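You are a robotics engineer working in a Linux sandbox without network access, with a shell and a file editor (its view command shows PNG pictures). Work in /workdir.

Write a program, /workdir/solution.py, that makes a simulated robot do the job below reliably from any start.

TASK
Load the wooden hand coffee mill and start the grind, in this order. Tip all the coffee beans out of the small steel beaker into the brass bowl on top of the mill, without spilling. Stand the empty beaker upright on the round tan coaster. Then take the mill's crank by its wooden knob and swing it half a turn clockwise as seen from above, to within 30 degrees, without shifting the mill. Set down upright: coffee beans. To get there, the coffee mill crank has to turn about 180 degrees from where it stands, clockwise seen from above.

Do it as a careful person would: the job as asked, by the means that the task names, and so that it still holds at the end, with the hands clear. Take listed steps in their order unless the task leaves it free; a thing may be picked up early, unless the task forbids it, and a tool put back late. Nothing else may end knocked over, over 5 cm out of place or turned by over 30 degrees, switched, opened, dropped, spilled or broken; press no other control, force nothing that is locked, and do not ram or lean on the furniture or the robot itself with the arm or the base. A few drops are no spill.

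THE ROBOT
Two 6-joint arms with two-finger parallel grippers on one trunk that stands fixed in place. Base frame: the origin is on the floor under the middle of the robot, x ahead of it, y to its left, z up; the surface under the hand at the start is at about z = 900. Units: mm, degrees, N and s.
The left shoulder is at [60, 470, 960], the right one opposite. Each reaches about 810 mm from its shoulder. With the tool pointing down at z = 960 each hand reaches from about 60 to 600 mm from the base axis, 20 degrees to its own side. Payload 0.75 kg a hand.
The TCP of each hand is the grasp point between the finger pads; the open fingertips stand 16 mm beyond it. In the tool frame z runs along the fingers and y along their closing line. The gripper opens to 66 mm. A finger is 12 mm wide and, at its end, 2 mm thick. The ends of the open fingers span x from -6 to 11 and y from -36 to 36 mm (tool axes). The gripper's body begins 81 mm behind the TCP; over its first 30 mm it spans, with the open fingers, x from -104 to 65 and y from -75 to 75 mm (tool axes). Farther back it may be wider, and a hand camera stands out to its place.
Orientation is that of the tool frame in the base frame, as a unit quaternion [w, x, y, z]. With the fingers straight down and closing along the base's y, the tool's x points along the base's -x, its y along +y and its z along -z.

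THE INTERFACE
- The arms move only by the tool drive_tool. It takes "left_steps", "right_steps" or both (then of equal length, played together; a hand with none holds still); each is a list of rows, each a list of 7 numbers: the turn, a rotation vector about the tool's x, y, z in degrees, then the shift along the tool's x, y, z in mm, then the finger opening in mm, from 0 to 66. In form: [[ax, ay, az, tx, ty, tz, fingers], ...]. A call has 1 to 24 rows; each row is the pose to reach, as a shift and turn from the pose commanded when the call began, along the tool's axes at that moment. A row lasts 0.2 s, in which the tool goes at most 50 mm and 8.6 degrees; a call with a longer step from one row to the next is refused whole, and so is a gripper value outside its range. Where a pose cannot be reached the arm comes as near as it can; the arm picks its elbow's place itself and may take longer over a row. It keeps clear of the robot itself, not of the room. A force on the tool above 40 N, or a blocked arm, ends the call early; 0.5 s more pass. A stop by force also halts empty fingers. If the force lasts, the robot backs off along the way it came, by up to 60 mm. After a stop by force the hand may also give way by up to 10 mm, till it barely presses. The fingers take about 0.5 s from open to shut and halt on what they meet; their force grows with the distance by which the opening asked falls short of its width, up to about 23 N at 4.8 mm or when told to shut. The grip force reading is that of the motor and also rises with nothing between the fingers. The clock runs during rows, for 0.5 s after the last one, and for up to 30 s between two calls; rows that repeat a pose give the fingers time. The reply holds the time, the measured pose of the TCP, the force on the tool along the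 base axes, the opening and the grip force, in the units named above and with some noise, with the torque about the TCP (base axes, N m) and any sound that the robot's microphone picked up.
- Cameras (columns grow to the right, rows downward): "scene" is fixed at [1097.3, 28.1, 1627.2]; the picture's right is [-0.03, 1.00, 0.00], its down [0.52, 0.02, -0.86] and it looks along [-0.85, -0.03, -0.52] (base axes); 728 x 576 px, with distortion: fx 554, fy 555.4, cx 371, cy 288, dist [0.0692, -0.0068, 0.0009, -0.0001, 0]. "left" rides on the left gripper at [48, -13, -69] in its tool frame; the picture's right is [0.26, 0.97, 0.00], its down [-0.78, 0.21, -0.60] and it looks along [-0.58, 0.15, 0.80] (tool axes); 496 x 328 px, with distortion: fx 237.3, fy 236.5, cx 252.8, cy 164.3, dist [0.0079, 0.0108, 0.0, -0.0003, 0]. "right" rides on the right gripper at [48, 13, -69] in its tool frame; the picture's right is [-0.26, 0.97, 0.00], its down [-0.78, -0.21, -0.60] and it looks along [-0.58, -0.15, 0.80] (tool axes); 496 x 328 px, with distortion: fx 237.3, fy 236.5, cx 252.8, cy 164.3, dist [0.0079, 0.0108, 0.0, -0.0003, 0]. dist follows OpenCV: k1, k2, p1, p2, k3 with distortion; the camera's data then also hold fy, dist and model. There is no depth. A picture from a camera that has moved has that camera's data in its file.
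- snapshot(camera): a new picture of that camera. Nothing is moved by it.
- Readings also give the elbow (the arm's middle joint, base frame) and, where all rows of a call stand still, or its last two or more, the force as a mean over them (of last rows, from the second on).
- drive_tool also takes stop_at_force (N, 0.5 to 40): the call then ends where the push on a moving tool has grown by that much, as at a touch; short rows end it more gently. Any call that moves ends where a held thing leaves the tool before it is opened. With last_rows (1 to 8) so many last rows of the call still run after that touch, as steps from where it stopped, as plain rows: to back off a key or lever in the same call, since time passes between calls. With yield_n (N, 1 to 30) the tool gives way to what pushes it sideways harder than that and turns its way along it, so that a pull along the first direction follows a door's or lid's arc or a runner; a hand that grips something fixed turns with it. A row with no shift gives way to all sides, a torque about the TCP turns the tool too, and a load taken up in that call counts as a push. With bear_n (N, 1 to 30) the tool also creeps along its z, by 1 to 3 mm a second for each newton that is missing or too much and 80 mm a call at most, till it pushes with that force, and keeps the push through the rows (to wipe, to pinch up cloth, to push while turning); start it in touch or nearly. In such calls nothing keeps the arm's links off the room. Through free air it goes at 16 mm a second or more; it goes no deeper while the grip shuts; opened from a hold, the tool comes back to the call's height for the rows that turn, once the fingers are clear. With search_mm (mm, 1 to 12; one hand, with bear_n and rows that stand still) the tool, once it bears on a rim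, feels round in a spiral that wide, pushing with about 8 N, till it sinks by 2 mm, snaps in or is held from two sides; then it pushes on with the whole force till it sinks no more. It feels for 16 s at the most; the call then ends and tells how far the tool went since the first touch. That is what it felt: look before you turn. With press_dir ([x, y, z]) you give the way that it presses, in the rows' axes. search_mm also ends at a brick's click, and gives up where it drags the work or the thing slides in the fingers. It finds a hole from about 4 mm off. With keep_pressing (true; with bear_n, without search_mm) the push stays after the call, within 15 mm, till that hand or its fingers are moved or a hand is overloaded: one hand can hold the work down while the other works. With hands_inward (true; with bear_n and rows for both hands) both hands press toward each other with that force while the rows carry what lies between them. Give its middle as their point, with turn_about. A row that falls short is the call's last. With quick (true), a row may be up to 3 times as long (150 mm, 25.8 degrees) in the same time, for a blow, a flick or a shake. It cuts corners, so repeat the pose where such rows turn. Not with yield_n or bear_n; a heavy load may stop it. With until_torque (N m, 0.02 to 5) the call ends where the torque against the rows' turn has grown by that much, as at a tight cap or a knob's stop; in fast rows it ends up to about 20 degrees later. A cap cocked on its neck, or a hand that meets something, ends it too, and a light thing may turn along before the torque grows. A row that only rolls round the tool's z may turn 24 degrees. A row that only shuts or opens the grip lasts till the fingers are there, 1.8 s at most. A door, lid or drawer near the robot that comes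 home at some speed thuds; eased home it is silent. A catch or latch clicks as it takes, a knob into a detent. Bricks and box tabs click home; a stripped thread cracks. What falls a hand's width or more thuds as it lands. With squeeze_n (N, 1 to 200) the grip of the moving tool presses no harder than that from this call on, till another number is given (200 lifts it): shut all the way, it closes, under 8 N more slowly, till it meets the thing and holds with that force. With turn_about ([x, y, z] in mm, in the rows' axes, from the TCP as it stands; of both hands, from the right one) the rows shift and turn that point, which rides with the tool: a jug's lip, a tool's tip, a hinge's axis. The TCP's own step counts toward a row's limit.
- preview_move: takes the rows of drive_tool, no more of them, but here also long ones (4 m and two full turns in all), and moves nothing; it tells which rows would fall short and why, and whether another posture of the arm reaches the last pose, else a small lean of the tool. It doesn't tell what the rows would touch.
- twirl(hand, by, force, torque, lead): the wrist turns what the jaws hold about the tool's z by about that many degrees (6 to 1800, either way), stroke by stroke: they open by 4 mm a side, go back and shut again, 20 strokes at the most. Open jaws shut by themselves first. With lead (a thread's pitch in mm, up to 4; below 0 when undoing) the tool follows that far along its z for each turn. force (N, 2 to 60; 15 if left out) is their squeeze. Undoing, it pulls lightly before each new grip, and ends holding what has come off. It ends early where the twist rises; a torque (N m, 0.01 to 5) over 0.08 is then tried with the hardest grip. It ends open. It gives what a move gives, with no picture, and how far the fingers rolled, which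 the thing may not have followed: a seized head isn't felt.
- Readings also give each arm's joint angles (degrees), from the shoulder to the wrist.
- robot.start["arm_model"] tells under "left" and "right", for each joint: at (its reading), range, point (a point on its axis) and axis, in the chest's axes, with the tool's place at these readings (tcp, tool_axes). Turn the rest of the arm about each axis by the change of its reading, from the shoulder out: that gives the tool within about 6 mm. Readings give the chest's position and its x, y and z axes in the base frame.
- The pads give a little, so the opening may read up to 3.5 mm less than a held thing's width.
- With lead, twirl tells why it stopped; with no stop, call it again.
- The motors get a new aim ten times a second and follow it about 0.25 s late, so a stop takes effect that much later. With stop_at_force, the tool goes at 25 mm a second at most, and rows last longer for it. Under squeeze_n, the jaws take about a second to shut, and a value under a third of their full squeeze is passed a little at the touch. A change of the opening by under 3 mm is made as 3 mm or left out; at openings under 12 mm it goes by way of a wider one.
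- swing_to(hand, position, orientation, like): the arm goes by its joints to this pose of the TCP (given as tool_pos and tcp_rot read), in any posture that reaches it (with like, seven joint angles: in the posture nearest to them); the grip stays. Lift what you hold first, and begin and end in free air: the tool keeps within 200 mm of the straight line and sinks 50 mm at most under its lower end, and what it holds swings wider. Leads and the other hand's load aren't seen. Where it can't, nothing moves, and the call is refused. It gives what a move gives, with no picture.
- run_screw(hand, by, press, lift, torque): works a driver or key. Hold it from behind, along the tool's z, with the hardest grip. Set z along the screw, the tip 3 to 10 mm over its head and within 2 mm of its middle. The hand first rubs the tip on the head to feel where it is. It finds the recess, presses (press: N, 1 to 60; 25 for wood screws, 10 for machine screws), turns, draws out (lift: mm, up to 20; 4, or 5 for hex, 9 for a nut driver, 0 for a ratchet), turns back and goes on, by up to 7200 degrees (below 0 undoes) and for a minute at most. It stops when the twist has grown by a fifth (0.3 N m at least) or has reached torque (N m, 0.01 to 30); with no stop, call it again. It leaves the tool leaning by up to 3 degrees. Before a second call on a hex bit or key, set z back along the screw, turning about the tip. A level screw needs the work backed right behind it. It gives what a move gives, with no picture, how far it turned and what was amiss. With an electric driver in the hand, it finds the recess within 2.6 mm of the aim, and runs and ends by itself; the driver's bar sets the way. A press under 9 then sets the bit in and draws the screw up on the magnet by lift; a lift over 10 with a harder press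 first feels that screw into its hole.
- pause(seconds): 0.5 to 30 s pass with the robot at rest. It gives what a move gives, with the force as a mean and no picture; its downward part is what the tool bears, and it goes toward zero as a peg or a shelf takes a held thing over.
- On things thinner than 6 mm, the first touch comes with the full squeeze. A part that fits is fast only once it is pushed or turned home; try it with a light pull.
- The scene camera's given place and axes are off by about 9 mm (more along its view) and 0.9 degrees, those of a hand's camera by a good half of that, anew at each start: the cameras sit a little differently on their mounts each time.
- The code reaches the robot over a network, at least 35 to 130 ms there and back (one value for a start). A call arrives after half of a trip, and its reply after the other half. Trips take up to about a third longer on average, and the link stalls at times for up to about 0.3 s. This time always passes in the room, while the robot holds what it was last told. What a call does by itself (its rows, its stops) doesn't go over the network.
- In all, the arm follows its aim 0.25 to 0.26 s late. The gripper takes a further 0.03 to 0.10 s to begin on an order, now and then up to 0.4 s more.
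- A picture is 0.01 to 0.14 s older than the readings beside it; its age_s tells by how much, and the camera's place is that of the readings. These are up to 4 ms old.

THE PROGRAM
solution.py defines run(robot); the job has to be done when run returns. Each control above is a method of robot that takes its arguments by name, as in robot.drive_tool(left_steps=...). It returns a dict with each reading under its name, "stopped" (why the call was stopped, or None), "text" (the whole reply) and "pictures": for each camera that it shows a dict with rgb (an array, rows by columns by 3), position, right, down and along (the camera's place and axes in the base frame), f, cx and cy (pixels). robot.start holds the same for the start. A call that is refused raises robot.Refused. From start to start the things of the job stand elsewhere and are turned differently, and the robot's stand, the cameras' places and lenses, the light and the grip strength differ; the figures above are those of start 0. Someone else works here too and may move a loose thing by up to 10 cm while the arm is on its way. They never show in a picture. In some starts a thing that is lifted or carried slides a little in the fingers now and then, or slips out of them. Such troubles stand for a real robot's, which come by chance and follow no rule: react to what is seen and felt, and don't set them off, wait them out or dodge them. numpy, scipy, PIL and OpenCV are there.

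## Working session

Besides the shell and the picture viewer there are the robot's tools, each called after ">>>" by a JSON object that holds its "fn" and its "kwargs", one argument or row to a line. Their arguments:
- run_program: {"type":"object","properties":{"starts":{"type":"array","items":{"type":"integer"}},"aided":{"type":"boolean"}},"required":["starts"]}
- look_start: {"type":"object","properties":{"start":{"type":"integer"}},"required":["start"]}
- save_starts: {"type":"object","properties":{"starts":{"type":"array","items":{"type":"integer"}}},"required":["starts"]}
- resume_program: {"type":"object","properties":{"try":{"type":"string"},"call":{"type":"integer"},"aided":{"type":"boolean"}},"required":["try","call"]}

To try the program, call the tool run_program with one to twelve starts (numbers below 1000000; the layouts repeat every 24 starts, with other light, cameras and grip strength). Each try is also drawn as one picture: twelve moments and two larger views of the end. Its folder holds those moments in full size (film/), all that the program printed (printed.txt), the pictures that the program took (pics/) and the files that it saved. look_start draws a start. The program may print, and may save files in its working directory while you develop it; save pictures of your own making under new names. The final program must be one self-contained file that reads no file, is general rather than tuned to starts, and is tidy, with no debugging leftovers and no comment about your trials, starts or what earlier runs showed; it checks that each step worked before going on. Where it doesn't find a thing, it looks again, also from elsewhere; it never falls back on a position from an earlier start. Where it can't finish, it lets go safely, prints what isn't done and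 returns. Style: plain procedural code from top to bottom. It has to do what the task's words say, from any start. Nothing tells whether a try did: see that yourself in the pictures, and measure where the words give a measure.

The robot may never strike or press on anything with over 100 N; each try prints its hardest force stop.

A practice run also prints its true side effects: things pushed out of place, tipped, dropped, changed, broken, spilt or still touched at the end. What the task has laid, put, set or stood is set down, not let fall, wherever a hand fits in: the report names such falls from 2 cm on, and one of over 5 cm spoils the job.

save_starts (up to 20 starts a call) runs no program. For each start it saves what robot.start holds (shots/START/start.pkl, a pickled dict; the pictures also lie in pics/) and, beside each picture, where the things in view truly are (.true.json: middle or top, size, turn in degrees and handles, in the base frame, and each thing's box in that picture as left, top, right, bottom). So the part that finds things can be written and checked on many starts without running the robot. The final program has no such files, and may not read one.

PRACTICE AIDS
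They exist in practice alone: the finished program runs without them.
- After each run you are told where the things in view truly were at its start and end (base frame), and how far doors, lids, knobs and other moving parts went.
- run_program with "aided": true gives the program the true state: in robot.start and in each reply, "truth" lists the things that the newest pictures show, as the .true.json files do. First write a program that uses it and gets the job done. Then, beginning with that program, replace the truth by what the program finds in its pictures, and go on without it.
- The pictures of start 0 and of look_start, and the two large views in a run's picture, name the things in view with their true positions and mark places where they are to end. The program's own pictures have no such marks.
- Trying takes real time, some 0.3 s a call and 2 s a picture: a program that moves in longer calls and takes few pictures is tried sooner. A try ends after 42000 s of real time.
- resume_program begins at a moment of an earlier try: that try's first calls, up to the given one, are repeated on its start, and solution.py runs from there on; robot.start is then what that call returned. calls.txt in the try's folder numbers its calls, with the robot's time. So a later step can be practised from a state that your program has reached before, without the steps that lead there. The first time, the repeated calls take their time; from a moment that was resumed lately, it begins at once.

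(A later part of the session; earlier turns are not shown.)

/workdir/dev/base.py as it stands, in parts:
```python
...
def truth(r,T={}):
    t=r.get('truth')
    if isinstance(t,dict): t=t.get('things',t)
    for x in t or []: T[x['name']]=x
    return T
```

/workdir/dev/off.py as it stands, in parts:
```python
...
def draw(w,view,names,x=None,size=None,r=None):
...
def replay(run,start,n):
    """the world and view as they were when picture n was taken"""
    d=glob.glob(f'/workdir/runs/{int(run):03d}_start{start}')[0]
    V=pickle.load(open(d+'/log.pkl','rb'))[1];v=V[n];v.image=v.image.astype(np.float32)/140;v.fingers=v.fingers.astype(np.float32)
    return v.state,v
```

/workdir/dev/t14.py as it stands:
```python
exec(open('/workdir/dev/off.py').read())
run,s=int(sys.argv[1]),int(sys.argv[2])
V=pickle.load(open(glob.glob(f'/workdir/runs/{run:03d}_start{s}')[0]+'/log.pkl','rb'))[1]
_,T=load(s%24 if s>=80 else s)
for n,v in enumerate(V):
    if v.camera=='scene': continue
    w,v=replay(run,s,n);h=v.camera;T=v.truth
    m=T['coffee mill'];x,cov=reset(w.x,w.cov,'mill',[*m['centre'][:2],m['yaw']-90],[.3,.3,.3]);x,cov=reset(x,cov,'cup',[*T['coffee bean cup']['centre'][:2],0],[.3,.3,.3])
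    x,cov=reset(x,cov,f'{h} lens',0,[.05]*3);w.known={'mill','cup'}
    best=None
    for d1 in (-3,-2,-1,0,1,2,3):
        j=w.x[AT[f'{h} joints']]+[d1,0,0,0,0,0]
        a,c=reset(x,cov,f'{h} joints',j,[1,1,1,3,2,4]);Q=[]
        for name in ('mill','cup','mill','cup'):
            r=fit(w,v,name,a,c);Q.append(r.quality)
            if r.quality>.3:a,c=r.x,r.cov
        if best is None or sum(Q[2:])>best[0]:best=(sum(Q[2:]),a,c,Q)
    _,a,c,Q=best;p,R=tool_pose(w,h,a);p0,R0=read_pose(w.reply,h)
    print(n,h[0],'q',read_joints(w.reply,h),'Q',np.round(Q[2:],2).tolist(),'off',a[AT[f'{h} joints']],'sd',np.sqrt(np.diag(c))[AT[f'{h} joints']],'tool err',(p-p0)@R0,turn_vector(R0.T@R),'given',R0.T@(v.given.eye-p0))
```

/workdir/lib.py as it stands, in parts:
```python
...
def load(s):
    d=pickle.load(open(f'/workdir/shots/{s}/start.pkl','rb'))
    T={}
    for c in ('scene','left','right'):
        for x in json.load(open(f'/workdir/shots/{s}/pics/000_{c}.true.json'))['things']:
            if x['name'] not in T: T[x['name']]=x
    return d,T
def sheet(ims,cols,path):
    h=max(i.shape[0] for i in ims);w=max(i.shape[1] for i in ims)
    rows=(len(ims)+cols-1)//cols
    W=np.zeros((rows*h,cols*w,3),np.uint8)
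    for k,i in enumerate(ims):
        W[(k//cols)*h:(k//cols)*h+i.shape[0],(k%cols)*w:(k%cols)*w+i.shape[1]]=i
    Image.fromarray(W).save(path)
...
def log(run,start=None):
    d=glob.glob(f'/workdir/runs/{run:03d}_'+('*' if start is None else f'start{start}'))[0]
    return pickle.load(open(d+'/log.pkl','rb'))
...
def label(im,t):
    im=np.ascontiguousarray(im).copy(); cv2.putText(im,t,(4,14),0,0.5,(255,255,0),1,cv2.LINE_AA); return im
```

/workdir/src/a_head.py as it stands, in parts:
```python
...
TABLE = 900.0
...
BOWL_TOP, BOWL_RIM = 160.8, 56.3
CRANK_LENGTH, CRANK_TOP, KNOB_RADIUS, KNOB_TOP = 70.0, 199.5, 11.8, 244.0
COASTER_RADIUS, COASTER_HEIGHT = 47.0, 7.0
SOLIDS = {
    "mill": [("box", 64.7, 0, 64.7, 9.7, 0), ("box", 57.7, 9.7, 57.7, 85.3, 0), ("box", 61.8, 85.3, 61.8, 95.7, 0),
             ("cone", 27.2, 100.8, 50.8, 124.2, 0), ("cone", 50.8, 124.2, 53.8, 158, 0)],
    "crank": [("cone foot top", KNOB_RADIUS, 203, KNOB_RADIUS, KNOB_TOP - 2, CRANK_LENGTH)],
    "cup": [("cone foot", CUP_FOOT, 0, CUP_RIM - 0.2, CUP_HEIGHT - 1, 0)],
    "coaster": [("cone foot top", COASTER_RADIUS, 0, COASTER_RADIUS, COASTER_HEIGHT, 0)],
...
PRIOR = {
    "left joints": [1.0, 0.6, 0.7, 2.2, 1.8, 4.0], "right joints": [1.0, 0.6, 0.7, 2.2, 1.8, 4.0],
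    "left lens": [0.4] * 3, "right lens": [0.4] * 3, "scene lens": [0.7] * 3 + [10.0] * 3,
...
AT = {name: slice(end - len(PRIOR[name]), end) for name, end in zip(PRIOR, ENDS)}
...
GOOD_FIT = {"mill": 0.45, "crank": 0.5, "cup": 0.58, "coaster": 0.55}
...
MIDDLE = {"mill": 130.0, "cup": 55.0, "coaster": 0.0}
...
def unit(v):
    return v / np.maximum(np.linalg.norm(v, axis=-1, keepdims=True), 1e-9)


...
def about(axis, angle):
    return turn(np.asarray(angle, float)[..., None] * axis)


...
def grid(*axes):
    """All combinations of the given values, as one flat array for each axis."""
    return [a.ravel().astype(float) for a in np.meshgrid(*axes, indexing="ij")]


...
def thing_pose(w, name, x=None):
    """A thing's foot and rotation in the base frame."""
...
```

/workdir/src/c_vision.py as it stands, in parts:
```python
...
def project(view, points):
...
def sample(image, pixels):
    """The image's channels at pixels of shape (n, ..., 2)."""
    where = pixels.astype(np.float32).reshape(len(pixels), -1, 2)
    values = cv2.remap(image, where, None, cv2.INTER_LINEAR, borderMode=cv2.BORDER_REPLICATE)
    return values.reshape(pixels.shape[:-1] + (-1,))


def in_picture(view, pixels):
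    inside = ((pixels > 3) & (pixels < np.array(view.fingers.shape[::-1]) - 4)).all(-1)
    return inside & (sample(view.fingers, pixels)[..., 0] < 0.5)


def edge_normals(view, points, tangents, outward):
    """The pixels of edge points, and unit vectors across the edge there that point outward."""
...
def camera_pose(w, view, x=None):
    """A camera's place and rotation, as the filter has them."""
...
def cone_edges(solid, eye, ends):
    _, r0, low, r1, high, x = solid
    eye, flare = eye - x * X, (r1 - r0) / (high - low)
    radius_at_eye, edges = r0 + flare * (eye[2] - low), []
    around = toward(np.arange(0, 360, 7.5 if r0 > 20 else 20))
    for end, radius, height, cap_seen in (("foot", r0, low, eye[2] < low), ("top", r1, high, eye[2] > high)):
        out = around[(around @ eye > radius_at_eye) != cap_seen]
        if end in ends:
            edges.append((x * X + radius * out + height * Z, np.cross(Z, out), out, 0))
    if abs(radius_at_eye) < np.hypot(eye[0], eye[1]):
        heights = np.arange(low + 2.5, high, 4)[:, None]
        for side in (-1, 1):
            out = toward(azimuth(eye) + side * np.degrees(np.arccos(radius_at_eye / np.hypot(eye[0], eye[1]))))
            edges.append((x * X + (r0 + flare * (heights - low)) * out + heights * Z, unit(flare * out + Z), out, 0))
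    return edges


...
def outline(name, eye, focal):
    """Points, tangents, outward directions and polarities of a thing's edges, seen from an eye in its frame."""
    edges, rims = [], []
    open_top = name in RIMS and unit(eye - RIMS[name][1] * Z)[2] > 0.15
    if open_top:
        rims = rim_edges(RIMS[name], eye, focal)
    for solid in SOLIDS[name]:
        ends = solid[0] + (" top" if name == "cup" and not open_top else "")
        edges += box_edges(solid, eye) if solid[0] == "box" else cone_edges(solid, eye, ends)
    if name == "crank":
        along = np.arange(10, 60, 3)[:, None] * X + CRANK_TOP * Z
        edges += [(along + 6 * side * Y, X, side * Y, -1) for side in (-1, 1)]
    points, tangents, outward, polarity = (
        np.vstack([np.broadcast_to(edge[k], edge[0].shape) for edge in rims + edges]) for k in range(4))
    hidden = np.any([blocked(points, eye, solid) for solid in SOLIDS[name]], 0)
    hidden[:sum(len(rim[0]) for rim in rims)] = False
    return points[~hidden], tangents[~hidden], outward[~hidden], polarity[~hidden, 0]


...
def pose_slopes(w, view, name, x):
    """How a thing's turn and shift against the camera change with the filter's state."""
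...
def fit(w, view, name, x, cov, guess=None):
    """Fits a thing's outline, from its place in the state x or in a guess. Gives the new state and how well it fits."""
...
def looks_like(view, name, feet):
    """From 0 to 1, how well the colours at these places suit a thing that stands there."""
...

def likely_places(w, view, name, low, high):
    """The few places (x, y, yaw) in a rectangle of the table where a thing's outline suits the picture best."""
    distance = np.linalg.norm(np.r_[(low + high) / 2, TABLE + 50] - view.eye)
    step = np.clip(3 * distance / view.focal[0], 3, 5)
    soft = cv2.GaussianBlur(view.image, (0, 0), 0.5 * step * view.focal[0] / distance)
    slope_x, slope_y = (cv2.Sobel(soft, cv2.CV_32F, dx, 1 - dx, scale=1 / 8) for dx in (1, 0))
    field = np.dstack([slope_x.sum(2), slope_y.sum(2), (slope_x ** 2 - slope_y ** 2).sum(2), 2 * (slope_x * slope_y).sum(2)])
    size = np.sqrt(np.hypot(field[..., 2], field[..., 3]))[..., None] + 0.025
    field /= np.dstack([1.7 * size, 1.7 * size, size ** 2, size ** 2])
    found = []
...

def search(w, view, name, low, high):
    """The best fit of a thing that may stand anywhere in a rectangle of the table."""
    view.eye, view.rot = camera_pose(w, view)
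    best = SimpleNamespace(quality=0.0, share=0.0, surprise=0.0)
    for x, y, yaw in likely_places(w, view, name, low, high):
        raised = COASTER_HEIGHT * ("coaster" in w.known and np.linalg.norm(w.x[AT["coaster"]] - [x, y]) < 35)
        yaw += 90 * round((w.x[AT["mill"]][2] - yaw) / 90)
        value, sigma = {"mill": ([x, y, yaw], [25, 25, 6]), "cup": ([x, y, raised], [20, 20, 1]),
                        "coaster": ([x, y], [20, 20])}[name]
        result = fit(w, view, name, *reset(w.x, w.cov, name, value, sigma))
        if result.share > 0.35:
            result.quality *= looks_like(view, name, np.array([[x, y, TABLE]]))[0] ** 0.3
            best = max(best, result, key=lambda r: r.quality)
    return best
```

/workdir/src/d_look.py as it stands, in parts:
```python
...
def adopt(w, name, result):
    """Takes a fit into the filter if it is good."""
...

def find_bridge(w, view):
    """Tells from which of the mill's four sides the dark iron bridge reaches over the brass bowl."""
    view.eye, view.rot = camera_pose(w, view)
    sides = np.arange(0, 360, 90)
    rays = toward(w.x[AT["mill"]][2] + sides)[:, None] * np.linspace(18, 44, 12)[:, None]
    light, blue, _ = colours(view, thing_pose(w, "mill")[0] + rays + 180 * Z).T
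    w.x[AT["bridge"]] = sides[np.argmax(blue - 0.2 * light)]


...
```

View /tmp/a.png

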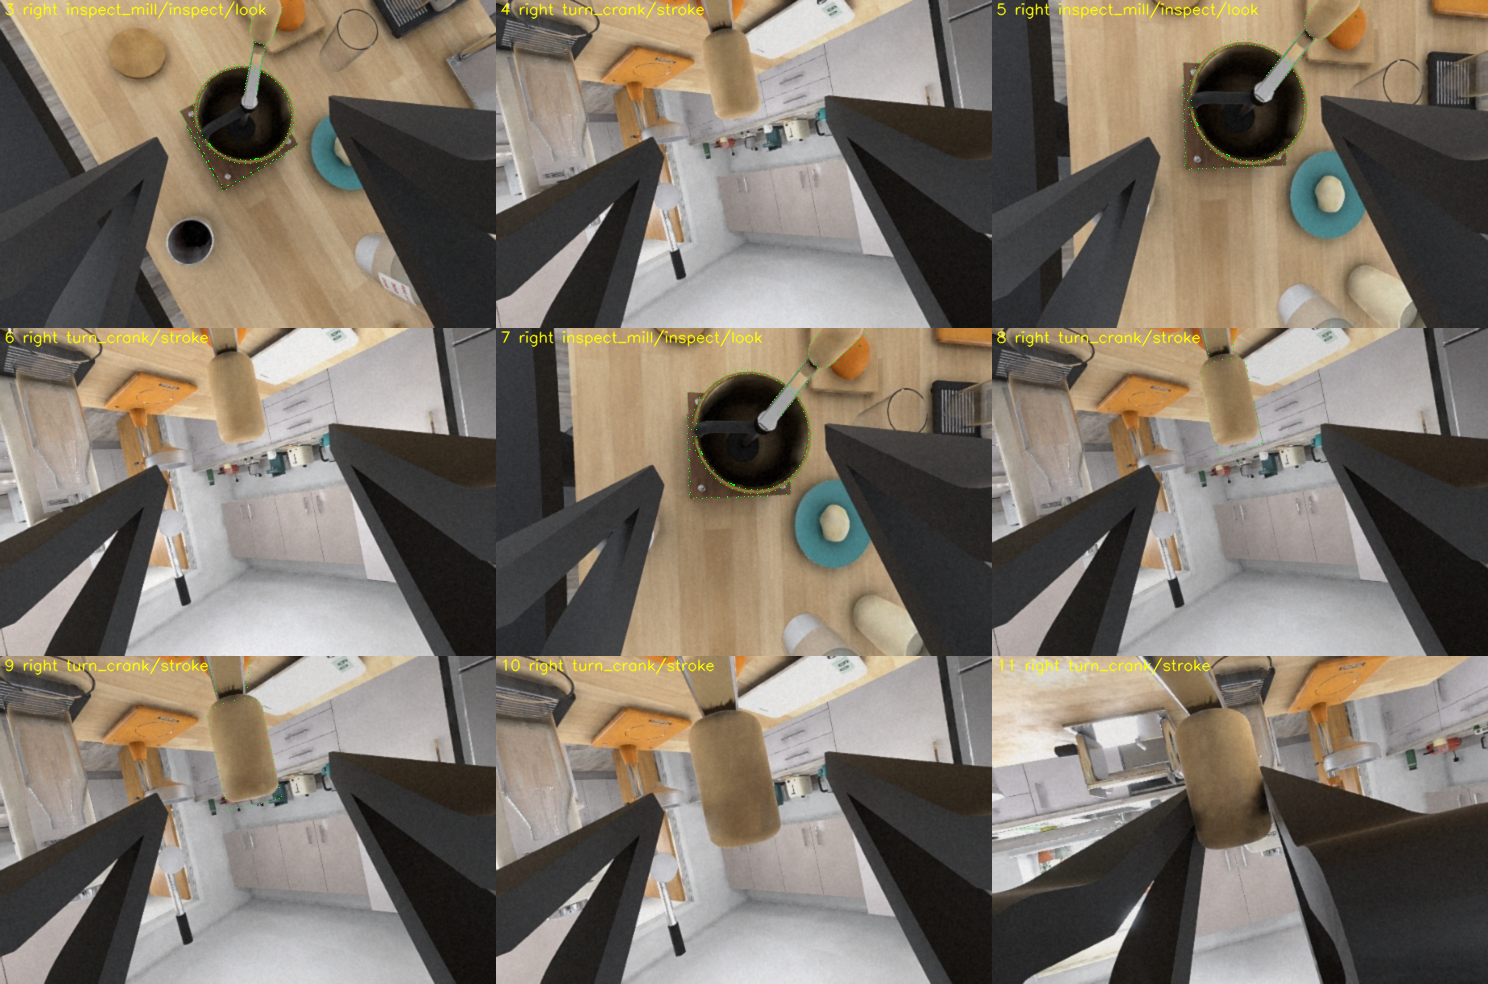

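```bash
cd /workdir && cut -c1-200 runs/014_start0/log.txt | sed -n '76,200p' | grep -v "look/travel\|picture" ; python - <<'E'
import pickle
L,V=pickle.load(open('/workdir/runs/014_start0/log.pkl','rb'))
for v in V:
    m=v.truth['coffee mill'];c=v.truth['coffee mill crank']
    print(v.n,v.tag[-20:],m['centre'],m['yaw'],m.get('tilt'),c['now'],c['handles'],c['axis'])
E
```

```text
      poor crank q0.46 share0.50 surprise2
68 t97.4 turn_crank/stroke/set_fingers r n4 pos[ 530.8 -126.2 1124. ] miss[-0.   0.4  1.1] rot[ 0.6 -0.2 -0.2] q[ 50  27  54 -47  72  66] F[2.  3.1 5.2] w65.9 g0.1
69 t99.9 stroke/shift/glide r n10 pos[ 485.4 -118.9 1152.2] miss[-0.4 -0.2 -1.2] rot[ 0.3  0.1 -0.3] q[ 55  23  55 -48  78  66] F[8.1 9.9 0.7] w65.9 g0.1
      adopt mill q0.62 share1.00 surprise1 at [476.5 -76.2 900. ] moved [0.2 0.1 0. ] err [ 4.5 -3.2  0. ] -6.8
      adopt crank q1.21 share0.57 surprise1 at [476.6 -76.5 900. ] moved [ 0.1 -0.3  0. ] err 1.0 321.8
74 t109.2 stroke/travel/swing r n0 pos[ 474.9 -212.3 1207.8] miss[ 0.  -0.  -0.4] rot[-0.3 -0.3  0.1] q[  9  17  66  73  90 -82] F[4.1 2.2 5.8] w65.9 g0.1
75 t110.2 stroke/travel/swing r n0 pos[ 536.3 -176.3 1156.9] miss[ 1.6 -0.3 -1.3] rot[-0.2  0.1 -0.3] q[ 12  32  51  73  87 -82] F[-24.5  -5.7  -9.2] w65.9 g0.0
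      adopt crank q0.74 share1.00 surprise2 at [475.8 -77.  900. ] moved [-0.9 -0.5  0. ] err 0.8 321.6
78 t113.0 turn_crank/stroke/glide r n5 pos[ 533.7 -151.9 1146.9] miss[ 2.1 -0.5 -0.6] rot[-0.2 -0.2 -0.4] q[ 14  33  52  72  84 -82] F[6.  0.7 6.8] w65.9 g0.0
      adopt crank q0.61 share1.00 surprise1 at [475.5 -77.4 900. ] moved [-0.2 -0.4  0. ] err 0.9 321.7
81 t115.8 turn_crank/stroke/glide r n5 pos[ 531.6 -125.2 1136.3] miss[ 2.1  0.1 -1.6] rot[-0.5  0.  -0.8] q[ 17  34  52  72  81 -81] F[-10.3  -4.7  -0.8] w65.9 g0.0
84 t121.3 turn_crank/stroke/set_fingers r n4 pos[ 531.7 -124.4 1136.3] miss[ 2.2  0.9 -1.6] rot[-0.6 -0.1 -0.6] q[ 18  34  52  72  81 -81] F[-16.9  -6.    0.1] w23.4 g4.6
85 t126.7 turn_crank/stroke/glide r n24 pos[ 481.8 -149.2 1127.7] miss[ 2.1 -0.8 -3. ] rot[-0.3  0.1 -0.4] q[ 32  -1 104  65  16 -66] F[17.7  8.5  0. ] w23.4 g4.6
88 t129.5 turn_crank/stroke/set_fingers r n4 pos[ 480.7 -148.5 1130.1] miss[ 1.  -0.1 -0.6] rot[ 0.2 -0.2 -0.2] q[ 32  -1 104  67  16 -68] F[13.3  9.   2.2] w65.9 g0.1
89 t132.0 stroke/shift/glide r n10 pos[ 443.7 -184.8 1147.9] miss[ 0.6  0.7 -0.8] rot[ 0.1 -0.  -0. ] q[ 30 -11 112  62  20 -62] F[12.5  8.6  1.8] w65.9 g0.0
      adopt mill q0.61 share0.96 surprise2 at [475.8 -77.1 900. ] moved [0.2 0.4 0. ] err [ 3.8 -4.1  0. ] -6.7
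      adopt crank q1.77 share0.99 surprise0 at [475.8 -77.  900. ] moved [0.1 0.1 0. ] err -1.0 273.9
94 t139.8 stroke/travel/swing r n0 pos[ 413.4 -221.9 1225.6] miss[-1.6 -0.5  1.1] rot[-0.1 -0.3 -0. ] q[ 18   5  61  38  93 -55] F[17.3  6.6 12.7] w65.9 g0.0
95 t140.8 stroke/travel/swing r n0 pos[ 474.1 -183.4 1174.4] miss[ 1.1 -1.3 -0. ] rot[-0.4 -0.5 -0.1] q[ 21  17  54  37  88 -57] F[-19.5  -7.7 -13.7] w65.9 g0.0
      adopt crank q0.59 share1.00 surprise0 at [475.8 -77.  900. ] moved [-0. -0.  0.] err -1.0 273.9
98 t143.6 turn_crank/stroke/glide r n5 pos[ 476.2 -166.1 1154.1] miss[ 0.7 -1.6  0.3] rot[-0.4 -0.6 -0.1] q[ 23  18  58  36  83 -57] F[4.3 0.6 9. ] w65.9 g0.0
      adopt crank q0.50 share1.00 surprise0 at [475.8 -77.  900. ] moved [ 0. -0.  0.] err -0.9 274.0
101 t146.3 turn_crank/stroke/glide r n5 pos[ 479.6 -147.4 1132.6] miss[ 1.5 -1.   0.2] rot[-0.3 -0.6 -0. ] q[ 25  19  60  36  80 -57] F[6.3 0.8 7.8] w65.9 g0.1
      poor crank q0.49 share1.00 surprise1
104 t151.9 turn_crank/stroke/set_fingers r n4 pos[ 479.9 -147.2 1130. ] miss[ 1.8 -0.8 -2.4] rot[-0.4 -0.4 -0.1] q[ 25  19  60  36  79 -58] F[-6.5 -3.2 -0.6] w23.7 g5.6
105 t157.2 turn_crank/stroke/glide r n24 pos[ 426.5 -130.8 1121.7] miss[ 2.2 -4.1 -3.7] rot[-0.7  0.2 -0.7] q[ 46   4  82 -10  57  19] F[-11.4 -15.3  -6.4] w23.7 g5.1
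108 t160.2 turn_crank/stroke/set_fingers r n4 pos[ 424.9 -127.7 1124.7] miss[ 0.6 -1.  -0.7] rot[-0.1  0.2 -0.4] q[ 46   4  81 -10  57  19] F[-10.1 -10.9  -9.6] w65.6 g0.1
109 t163.0 stroke/shift/glide r n10 pos[ 392.1 -145.  1167.6] miss[-1.1 -0.3  0.5] rot[ 0.  -0.1 -0.3] q[ 48  -2  80 -10  64  20] F[ -0.5  -1.  -10.6] w65.6 g0.2
      adopt mill q0.57 share0.97 surprise1 at [475.7 -77.1 900. ] moved [-0.1 -0.1  0. ] err [ 3.7 -4.1  0. ] -6.7
      adopt crank q1.80 share1.00 surprise0 at [475.8 -77.1 900. ] moved [ 0.1 -0.   0. ] err -0.2 226.5
114 t170.1 rest/travel/swing r n0 pos[ 359.5 -152.2 1197.1] miss[0.6 1.1 2.5] rot[ 0.4 -0.2  0.1] q[ 46  -6  79   3  69 144] F[10.4 11.8 12.9] w65.6 g0.0
115 t172.7 rest/travel/swing r n0 pos[ 296.6 -463.7 1159.5] miss[-0.5  0.6  1.2] rot[ 0.2 -0.5  0.2] q[ -1 -19  91   3 110   0] F[11.3  1.8  9.2] w65.6 g0.1
joints [0. 0. 0. 0. 0. 0.] [ 0.7 -0.3  0.2 -2.6 -1.4 -0.3] cpu 16
0 find [470.0, -63.0, 992.0] 90.0 0 40.0 [[515.0, -9.0, 1124.0]] [0.0, 0.0, -1.0]
1 find [470.0, -63.0, 992.0] 90.0 0 40.0 [[515.0, -9.0, 1124.0]] [0.0, 0.0, -1.0]
2 find [470.0, -63.0, 992.0] 90.0 0 40.0 [[515.0, -9.0, 1124.0]] [0.0, 0.0, -1.0]
3 ct_mill/inspect/look [470.0, -63.0, 992.0] 90.0 0 40.0 [[515.0, -9.0, 1124.0]] [0.0, 0.0, -1.0]
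4 turn_crank/stroke [470.0, -63.0, 992.0] 90.0 0 40.0 [[515.0, -9.0, 1124.0]] [0.0, 0.0, -1.0]
5 ct_mill/inspect/look [470.0, -63.0, 992.0] 90.0 0 40.0 [[515.0, -9.0, 1124.0]] [0.0, 0.0, -1.0]
6 turn_crank/stroke [470.0, -63.0, 992.0] 90.0 0 40.0 [[515.0, -9.0, 1124.0]] [0.0, 0.0, -1.0]
7 ct_mill/inspect/look [470.0, -63.0, 992.0] 90.0 0 40.0 [[515.0, -9.0, 1124.0]] [0.0, 0.0, -1.0]
8 turn_crank/stroke [470.0, -63.0, 992.0] 90.0 0 40.0 [[515.0, -9.0, 1124.0]] [0.0, 0.0, -1.0]
9 turn_crank/stroke [470.0, -63.0, 992.0] 90.0 0 40.0 [[515.0, -9.0, 1124.0]] [0.0, 0.0, -1.0]
10 turn_crank/stroke [470.0, -63.0, 992.0] 90.0 0 40.0 [[515.0, -9.0, 1124.0]] [0.0, 0.0, -1.0]
11 turn_crank/stroke [471.0, -73.0, 993.0] 83.0 0 72.3 [[540.0, -59.0, 1124.0]] [0.0, 0.0, -1.0]
12 ct_mill/inspect/look [472.0, -73.0, 992.0] 83.0 0 72.4 [[540.0, -60.0, 1124.0]] [0.0, 0.0, -1.0]
13 turn_crank/stroke [472.0, -73.0, 992.0] 83.0 0 72.4 [[540.0, -60.0, 1124.0]] [0.0, 0.0, -1.0]
14 ct_mill/inspect/look [472.0, -73.0, 992.0] 83.0 0 72.4 [[540.0, -60.0, 1124.0]] [0.0, 0.0, -1.0]
15 turn_crank/stroke [472.0, -73.0, 992.0] 83.0 0 72.4 [[540.0, -60.0, 1124.0]] [0.0, 0.0, -1.0]
16 turn_crank/stroke [472.0, -73.0, 992.0] 83.0 0 72.4 [[540.0, -60.0, 1124.0]] [0.0, 0.0, -1.0]
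17 turn_crank/stroke [472.0, -73.0, 992.0] 83.0 0 72.4 [[540.0, -60.0, 1124.0]] [0.0, 0.0, -1.0]
18 turn_crank/stroke [472.0, -73.0, 992.0] 83.0 0 122.0 [[526.0, -117.0, 1124.0]] [0.0, 0.0, -1.0]
19 ct_mill/inspect/look [472.0, -73.0, 992.0] 83.0 0 122.0 [[526.0, -117.0, 1124.0]] [0.0, 0.0, -1.0]
20 turn_crank/stroke [472.0, -73.0, 992.0] 83.0 0 122.0 [[526.0, -117.0, 1124.0]] [0.0, 0.0, -1.0]
21 turn_crank/stroke [472.0, -73.0, 992.0] 83.0 0 122.0 [[526.0, -117.0, 1124.0]] [0.0, 0.0, -1.0]
22 turn_crank/stroke [472.0, -73.0, 992.0] 83.0 0 122.0 [[526.0, -117.0, 1124.0]] [0.0, 0.0, -1.0]
23 turn_crank/stroke [472.0, -73.0, 992.0] 83.0 0 168.3 [[478.0, -143.0, 1124.0]] [0.0, 0.0, -1.0]
24 ct_mill/inspect/look [472.0, -73.0, 992.0] 83.0 0 168.4 [[478.0, -143.0, 1124.0]] [0.0, 0.0, -1.0]
25 turn_crank/stroke [472.0, -73.0, 992.0] 83.0 0 168.4 [[478.0, -143.0, 1124.0]] [0.0, 0.0, -1.0]
26 turn_crank/stroke [472.0, -73.0, 992.0] 83.0 0 168.4 [[478.0, -143.0, 1124.0]] [0.0, 0.0, -1.0]
27 turn_crank/stroke [472.0, -73.0, 992.0] 83.0 0 168.4 [[478.0, -143.0, 1124.0]] [0.0, 0.0, -1.0]
28 turn_crank/stroke [472.0, -73.0, 992.0] 83.0 0 216.5 [[424.0, -124.0, 1124.0]] [0.0, 0.0, -1.0]
29 ct_mill/inspect/look [472.0, -73.0, 992.0] 83.0 0 216.5 [[424.0, -124.0, 1124.0]] [0.0, 0.0, -1.0]
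```

```bash
cd /workdir && cat > dev/t16.py <<'E'
exec(open('/workdir/dev/off.py').read())
ims=[]
for run,s,n in [(14,0,9),(14,0,10),(14,0,17),(14,0,21),(14,0,22),(14,0,27),(14,18,4),(14,18,6)]:
    w,v=replay(run,s,n); r=fit(w,v,'crank',w.x,w.cov)
    ims.append(label(draw(w,v,['crank'],r.x,370,90),f'{s} {n} {r.quality:.2f}'))
sheet(ims,4,'/tmp/a.png')
E
python dev/t16.py; python dev/t14.py 14 18 | cut -c1-200 | head -4
```

```text
3 l q [ -41.8   14.5   46.3   -9.1   77.8 -146.6] Q [0.69, 0.72] off [ 0.2 -1.1  0.9 -2.1 -1.3  0.3] sd [0.2 0.4 0.7 0.4 0.4 0.3] tool err [ 6.1  3.3 -6.8] [-0.7  2.3 -0.3] given [ 47.9 -12.5 -68.7]
4 l q [-55.   27.3  52.8  52.   73.7 -60.3] Q [0.0, 0.0] off [-3.7 -0.4 -0.1  2.4 -1.8 -6.3] sd [1. 1. 1. 3. 2. 4.] tool err [ -1.  -25.7 -27.7] [ 4.  -3.2 -4.1] given [ 48.  -13.  -69.1]
5 l q [ -39.7   17.1   52.3  -11.3   71.6 -139.3] Q [0.61, 0.64] off [ 0.5 -1.2  1.3 -2.4 -1.6  0.4] sd [0.2 0.3 0.6 0.3 0.4 0.3] tool err [ 5.1  1.  -6.7] [-0.4  2.5 -0.8] given [ 47.8 -12.7 -69.1]
6 l q [-55.2  27.3  52.4  51.7  72.7 -59.6] Q [0.0, 0.0] off [-3.6 -0.3 -0.   2.  -2.3 -6.3] sd [1. 1. 1. 3. 2. 4.] tool err [  0.2 -28.3 -26.1] [ 4.4 -3.  -4.1] given [ 47.9 -12.9 -69. ]
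```

View /tmp/a.png

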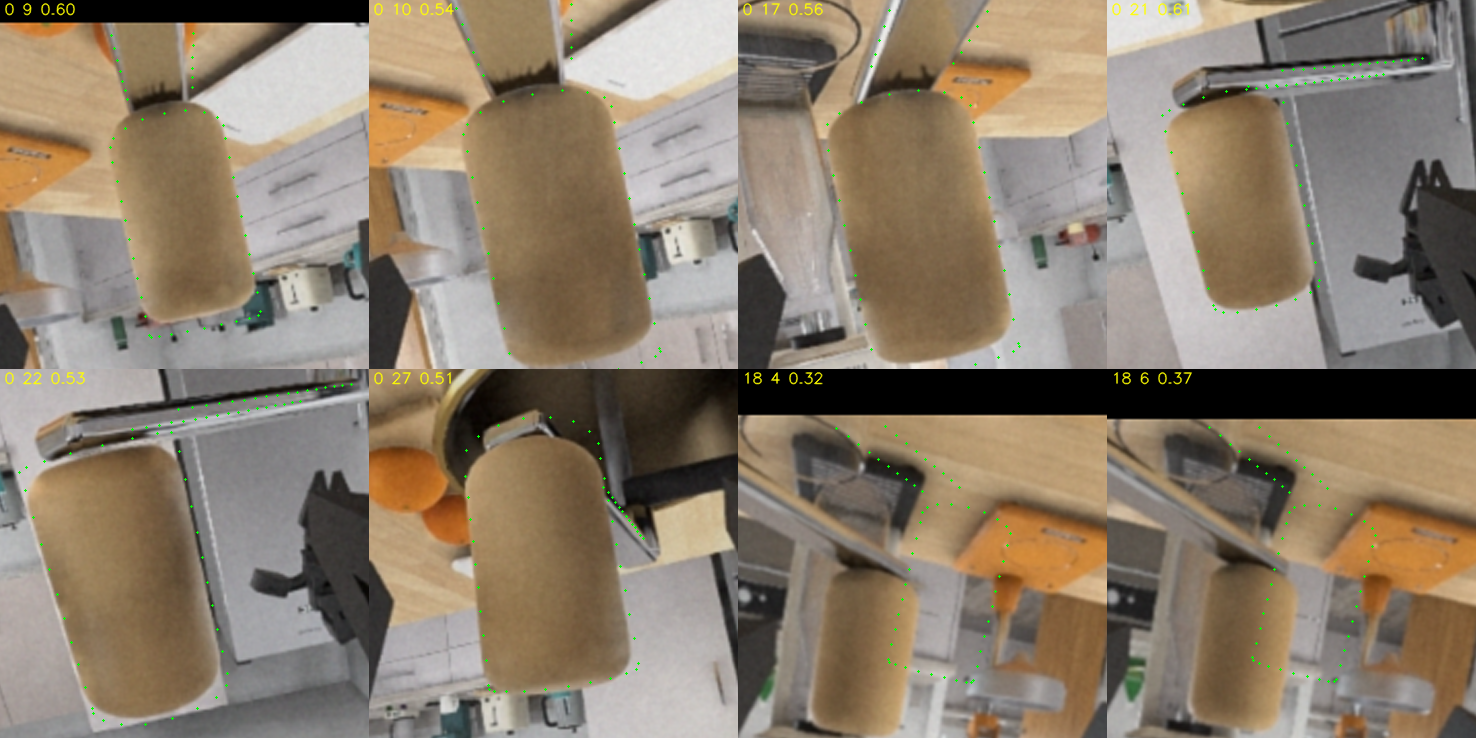

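```bash
cd /workdir && python - <<'E'
def sub(path, old, new):
    s=open(path).read()
    assert old in s, (path, old)
    open(path,'w').write(s.replace(old,new,1))
s=open('src/c_vision.py').read()
a=s.index('def likely_places('); b=s.index('def search(')
s=s[:a]+'''def edge_field(view, blur):
    """For each pixel the brightness slope, and the direction of the colour edge as a doubled angle."""
    soft = cv2.GaussianBlur(view.image, (0, 0), blur)
    slope_x, slope_y = (cv2.Sobel(soft, cv2.CV_32F, dx, 1 - dx, scale=1 / 8) for dx in (1, 0))
    field = np.dstack([part.sum(2) for part in (slope_x, slope_y, slope_x ** 2 - slope_y ** 2, 2 * slope_x * slope_y)])
    size = np.sqrt(np.hypot(field[..., 2], field[..., 3]))[..., None] + 0.025
    return field / np.dstack([1.7 * size, 1.7 * size, size ** 2, size ** 2])


def match(view, field, name, feet, rot):
    """How well the picture's edges suit a thing's outline at each of some places near each other."""
    middle = feet.mean(0)
    points, tangents, outward, polarity = outline(name, (view.eye - middle) @ rot, view.focal[0])
    keep = polarity >= 0
    points, polarity = points[keep] @ rot.T, polarity[keep]
    nx, ny = edge_normals(view, middle + points, tangents[keep] @ rot.T, outward[keep] @ rot.T)[1].T
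    pixels = project(view, feet[:, None] + points)
    gx, gy, along, askew = np.moveaxis(sample(field, pixels), -1, 0)
    suits = np.where(polarity > 0, gx * nx + gy * ny, along * (nx * nx - ny * ny) + askew * 2 * nx * ny)
    return (suits * in_picture(view, pixels)).mean(1)


def distinct(scores, places, count, apart):
    """The best few places that are not too near a better one."""
    chosen = []
    for place in np.asarray(places)[np.argsort(scores)[::-1][:300]]:
        if len(chosen) < count and all(np.linalg.norm((place - other)[:2]) > apart for other in chosen):
            chosen.append(place)
    return chosen


def likely_places(view, name, low, high):
    """The few places (x, y, yaw) in a rectangle of the table where a thing's outline suits the picture best."""
    distance = np.linalg.norm(np.r_[(low + high) / 2, TABLE + 50] - view.eye)
    step = np.clip(3 * distance / view.focal[0], 3, 5)
    field, scores, places = edge_field(view, 0.5 * step * view.focal[0] / distance), [], []
    for corner in zip(*grid(np.arange(low[0], high[0], 60), np.arange(low[1], high[1], 60))):
        feet = np.stack(grid(np.arange(0, 60, step), np.arange(0, 60, step), [TABLE]), 1) + [*corner, 0]
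        feet = feet[in_picture(view, project(view, feet + SOLIDS[name][-1][4] / 2 * Z)) & (feet[:, :2] <= high).all(1)
                    & (np.linalg.norm(feet + MIDDLE[name] * Z - view.eye, axis=1) > 80 + MIDDLE[name] / 4)]
        feet = feet[looks_like(view, name, feet) > 0.3] if len(feet) else feet
        for yaw in (np.arange(-45, 45, 9) if name == "mill" else [0]) if len(feet) else []:
            score = match(view, field, name, feet, about(Z, yaw))
            scores.append(score.max())
            places.append([*feet[score.argmax(), :2], yaw])
    return distinct(scores, places, 4, 12)


'''+s[b:]
s=s.replace('likely_places(w, view, name, low, high):\n        raised','likely_places(view, name, low, high):\n        raised')
s=s.replace('''    if name == "crank":
        along''','''    if name == "crank" and unit(eye - CRANK_TOP * Z)[2] > 0.6:
        along''')
s=s.replace("""heights = np.arange(low + 2.5, high, 4)[:, None]""","""heights = np.arange(low + 2.5, high, 4 if r0 > 20 else 2)[:, None]""")
s=s.replace("7.5 if r0 > 20 else 20","7.5 if r0 > 20 else 15")
open('src/c_vision.py','w').write(s)
sub('src/d_look.py','def find_bridge(','''def find_knob(w, view):
    """Finds the knob from the side, within some centimetres of where it is expected."""
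    view.eye, view.rot = camera_pose(w, view)
    foot, rot = thing_pose(w, "crank")
    knob = foot + CRANK_LENGTH * rot[:, 0] + KNOB_MIDDLE * Z
    ahead = unit(knob - view.eye)
    axes = np.array([unit(np.cross(Z, ahead)), Z, ahead])
    offsets = np.stack(grid(np.arange(-36, 37, 1.5), np.arange(-27, 28, 1.5), [-18, -9, 0, 9, 18]), 1)
    face = np.stack(grid([-8, 0, 8], [-15, -5, 5, 15], [0]), 1) @ axes
    red, _, blue = np.log(sample(view.image, project(view, knob + (offsets @ axes)[:, None] + face)) + 0.06).T
    offsets = offsets[(red - blue > 0.15).mean(0) > 0.9]
    if not len(offsets):
        return False
    scores = match(view, edge_field(view, 1.6), "crank", foot + offsets @ axes, rot)
    slopes = pose_slopes(w, view, "crank", w.x)[3:] + np.cross(pose_slopes(w, view, "crank", w.x)[:3].T, np.radians(knob - foot)).T
    gain = w.cov @ slopes.T @ np.linalg.inv(slopes @ w.cov @ slopes.T + 0.01 * np.eye(3))
    fits = [fit(w, view, "crank", w.x, w.cov, w.x + gain @ (offset @ axes)) for offset in distinct(scores, offsets, 3, 5)]
    result = max(fits, key=lambda each: each.quality - 0.002 * each.surprise)
    return result.surprise < 30 and adopt(w, "crank", result)


def find_bridge(''')
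sub('src/a_head.py','CRANK_LENGTH, CRANK_TOP, KNOB_RADIUS, KNOB_TOP = 70.0, 199.5, 11.8, 244.0','CRANK_LENGTH, CRANK_TOP, KNOB_RADIUS, KNOB_MIDDLE, KNOB_TOP = 70.0, 199.5, 12.0, 224.0, 245.0')
E
cat > dev/t17.py <<'E'
exec(open('/workdir/dev/off.py').read())
from scipy.optimize import minimize
P=[(14,0,9),(14,0,10),(14,0,17),(14,0,21),(14,0,22),(14,0,27),(14,0,4),(14,0,15),(14,0,20),(14,0,25),(14,18,4),(14,18,6)]
D=[replay(*p) for p in P]
def shape(h,r,b,rt):
    SOLIDS['crank']=[("cone foot",rt,224-h,r,224-h+b,70),("cone",r,224-h+b,r,224+h-b,70),("cone top",r,224+h-b,rt,224+h,70)]
GOOD_FIT['crank']=0.1
shape(21,12,4,9.5)
for w,v in D:
    w.cov=w.cov+np.diag([.05]*6*2+[0]*(len(w.x)-12))
    x0=w.x.copy();c0=w.cov.copy();print(find_knob(w,v),end=' ');w.g=w.x;w.x=x0;w.cov=c0
def Q(p):
    shape(*p); return np.array([fit(w,v,'crank',w.x,w.cov,w.g).quality for w,v in D])
for h in (19,20,21,22,23):
    print(h,[ (b,rt,round(Q((h,12,b,rt)).mean(),2)) for b in (3,5) for rt in (8,9.5,11)])
E
python dev/t17.py | sed 's/np.float64//g'
```

```text
True True True True True True True True True True True True 19 [(3, 8, (0.71)), (3, 9.5, (0.72)), (3, 11, (0.67)), (5, 8, (0.65)), (5, 9.5, (0.68)), (5, 11, (0.66))]
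20 [(3, 8, (0.74)), (3, 9.5, (0.72)), (3, 11, (0.66)), (5, 8, (0.68)), (5, 9.5, (0.71)), (5, 11, (0.65))]
21 [(3, 8, (0.73)), (3, 9.5, (0.69)), (3, 11, (0.65)), (5, 8, (0.68)), (5, 9.5, (0.67)), (5, 11, (0.62))]
22 [(3, 8, (0.7)), (3, 9.5, (0.64)), (3, 11, (0.62)), (5, 8, (0.67)), (5, 9.5, (0.63)), (5, 11, (0.61))]
23 [(3, 8, (0.66)), (3, 9.5, (0.63)), (3, 11, (0.61)), (5, 8, (0.65)), (5, 9.5, (0.62)), (5, 11, (0.59))]
```

```bash
cd /workdir && python - <<'E'
s=open('/workdir/dev/t17.py').read()
a=s.index('for h in (19')
s=s[:a]+'''for h in (20,20.5):
    print(h,[ (b,rt,round(Q((h,12,b,rt)).mean(),2)) for b in (2,3,4) for rt in (7,8,9)])
shape(20,12,3,8.5)
ims=[]
for w,v in D:
    r=fit(w,v,'crank',w.x,w.cov,w.g);ims.append(label(draw(w,v,['crank'],r.x,370,75),f'{r.quality:.2f} {r.surprise:.0f}'))
sheet(ims,4,'/tmp/a.png')
'''
open('/workdir/dev/t17.py','w').write(s)
E
python dev/t17.py | sed 's/np.float64//g'
```

```text
True True True True True True True True True True True True 20 [(2, 7, (0.79)), (2, 8, (0.79)), (2, 9, (0.75)), (3, 7, (0.75)), (3, 8, (0.74)), (3, 9, (0.74)), (4, 7, (0.72)), (4, 8, (0.74)), (4, 9, (0.73))]
20.5 [(2, 7, (0.76)), (2, 8, (0.75)), (2, 9, (0.72)), (3, 7, (0.75)), (3, 8, (0.74)), (3, 9, (0.69)), (4, 7, (0.74)), (4, 8, (0.74)), (4, 9, (0.7))]
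```

View /tmp/a.png

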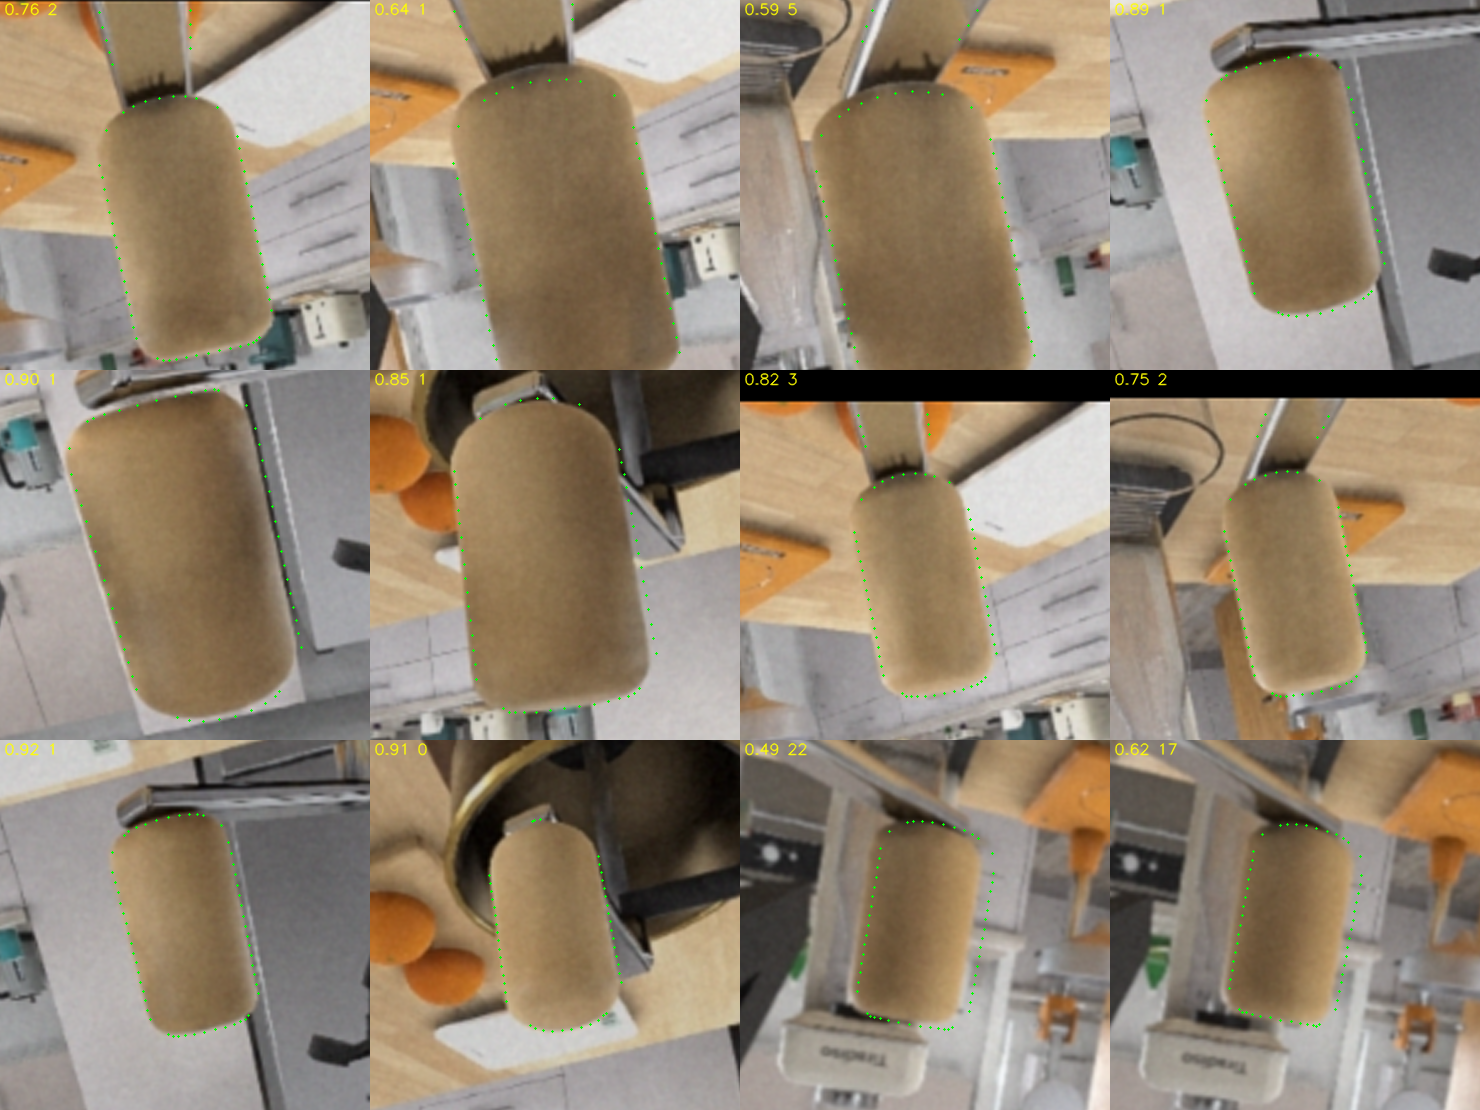

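```bash
cd /workdir && cat > dev/t18.py <<'E'
exec(open('/workdir/dev/off.py').read())
w,v=replay(14,18,3)
ims=[label(draw(w,v,['mill'],w.x,480,110),'prior')]
foot=thing_pose(w,'mill')[0]
print(likely_places(v,'mill',foot[:2]-130,foot[:2]+130))
r=search(w,v,'mill',foot[:2]-130,foot[:2]+130); print(r.quality,r.surprise,r.x[AT['mill']],r.x[AT['left joints']])
ims.append(label(draw(w,v,['mill'],r.x,480,110),f'search {r.quality:.2f}'))
r=fit(w,v,'mill',w.x,w.cov,r.x); print(r.quality,r.surprise,r.x[AT['mill']],r.x[AT['left joints']])
ims.append(label(draw(w,v,['mill'],r.x,480,110),f'guess {r.quality:.2f}'))
g=w.x.copy();g[AT['mill']]=[498,33,-3];g[AT['left joints']]=[0.2,-1.1,.9,-2.1,-1.3,.3]
r=fit(w,v,'mill',w.x,w.cov,g); print(r.quality,r.surprise,r.x[AT['mill']],r.x[AT['left joints']])
ims.append(label(draw(w,v,['mill'],r.x,480,110),f'truth {r.quality:.2f}'))
sheet(ims,2,'/tmp/a.png')
print(np.sqrt(np.diag(w.cov))[AT['mill']])
E
python dev/t18.py
```

```text
[array([491.8,  50.3,   0. ]), array([501.5,  40.6, -18. ]), array([470.6,  60. , -18. ]), array([475.5,  74.5,  -9. ])]
0.5667789772683951 1.832010708229381 [502.1  31.9 -13.1] [-0.  -0.3 -0.3 -1.2 -0.9 -0.3]
0.5499056796226068 18.560303297939253 [512.1  38.9  -4.6] [-0.7 -0.4 -0.1  2.4 -1.8 -6.4]
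0.689208473994783 5.363691970272374 [497.7  26.9  -3.2] [-0.2 -0.3 -0.1 -1.9 -1.2 -0.5]
[8.3 8.5 0.8]
```

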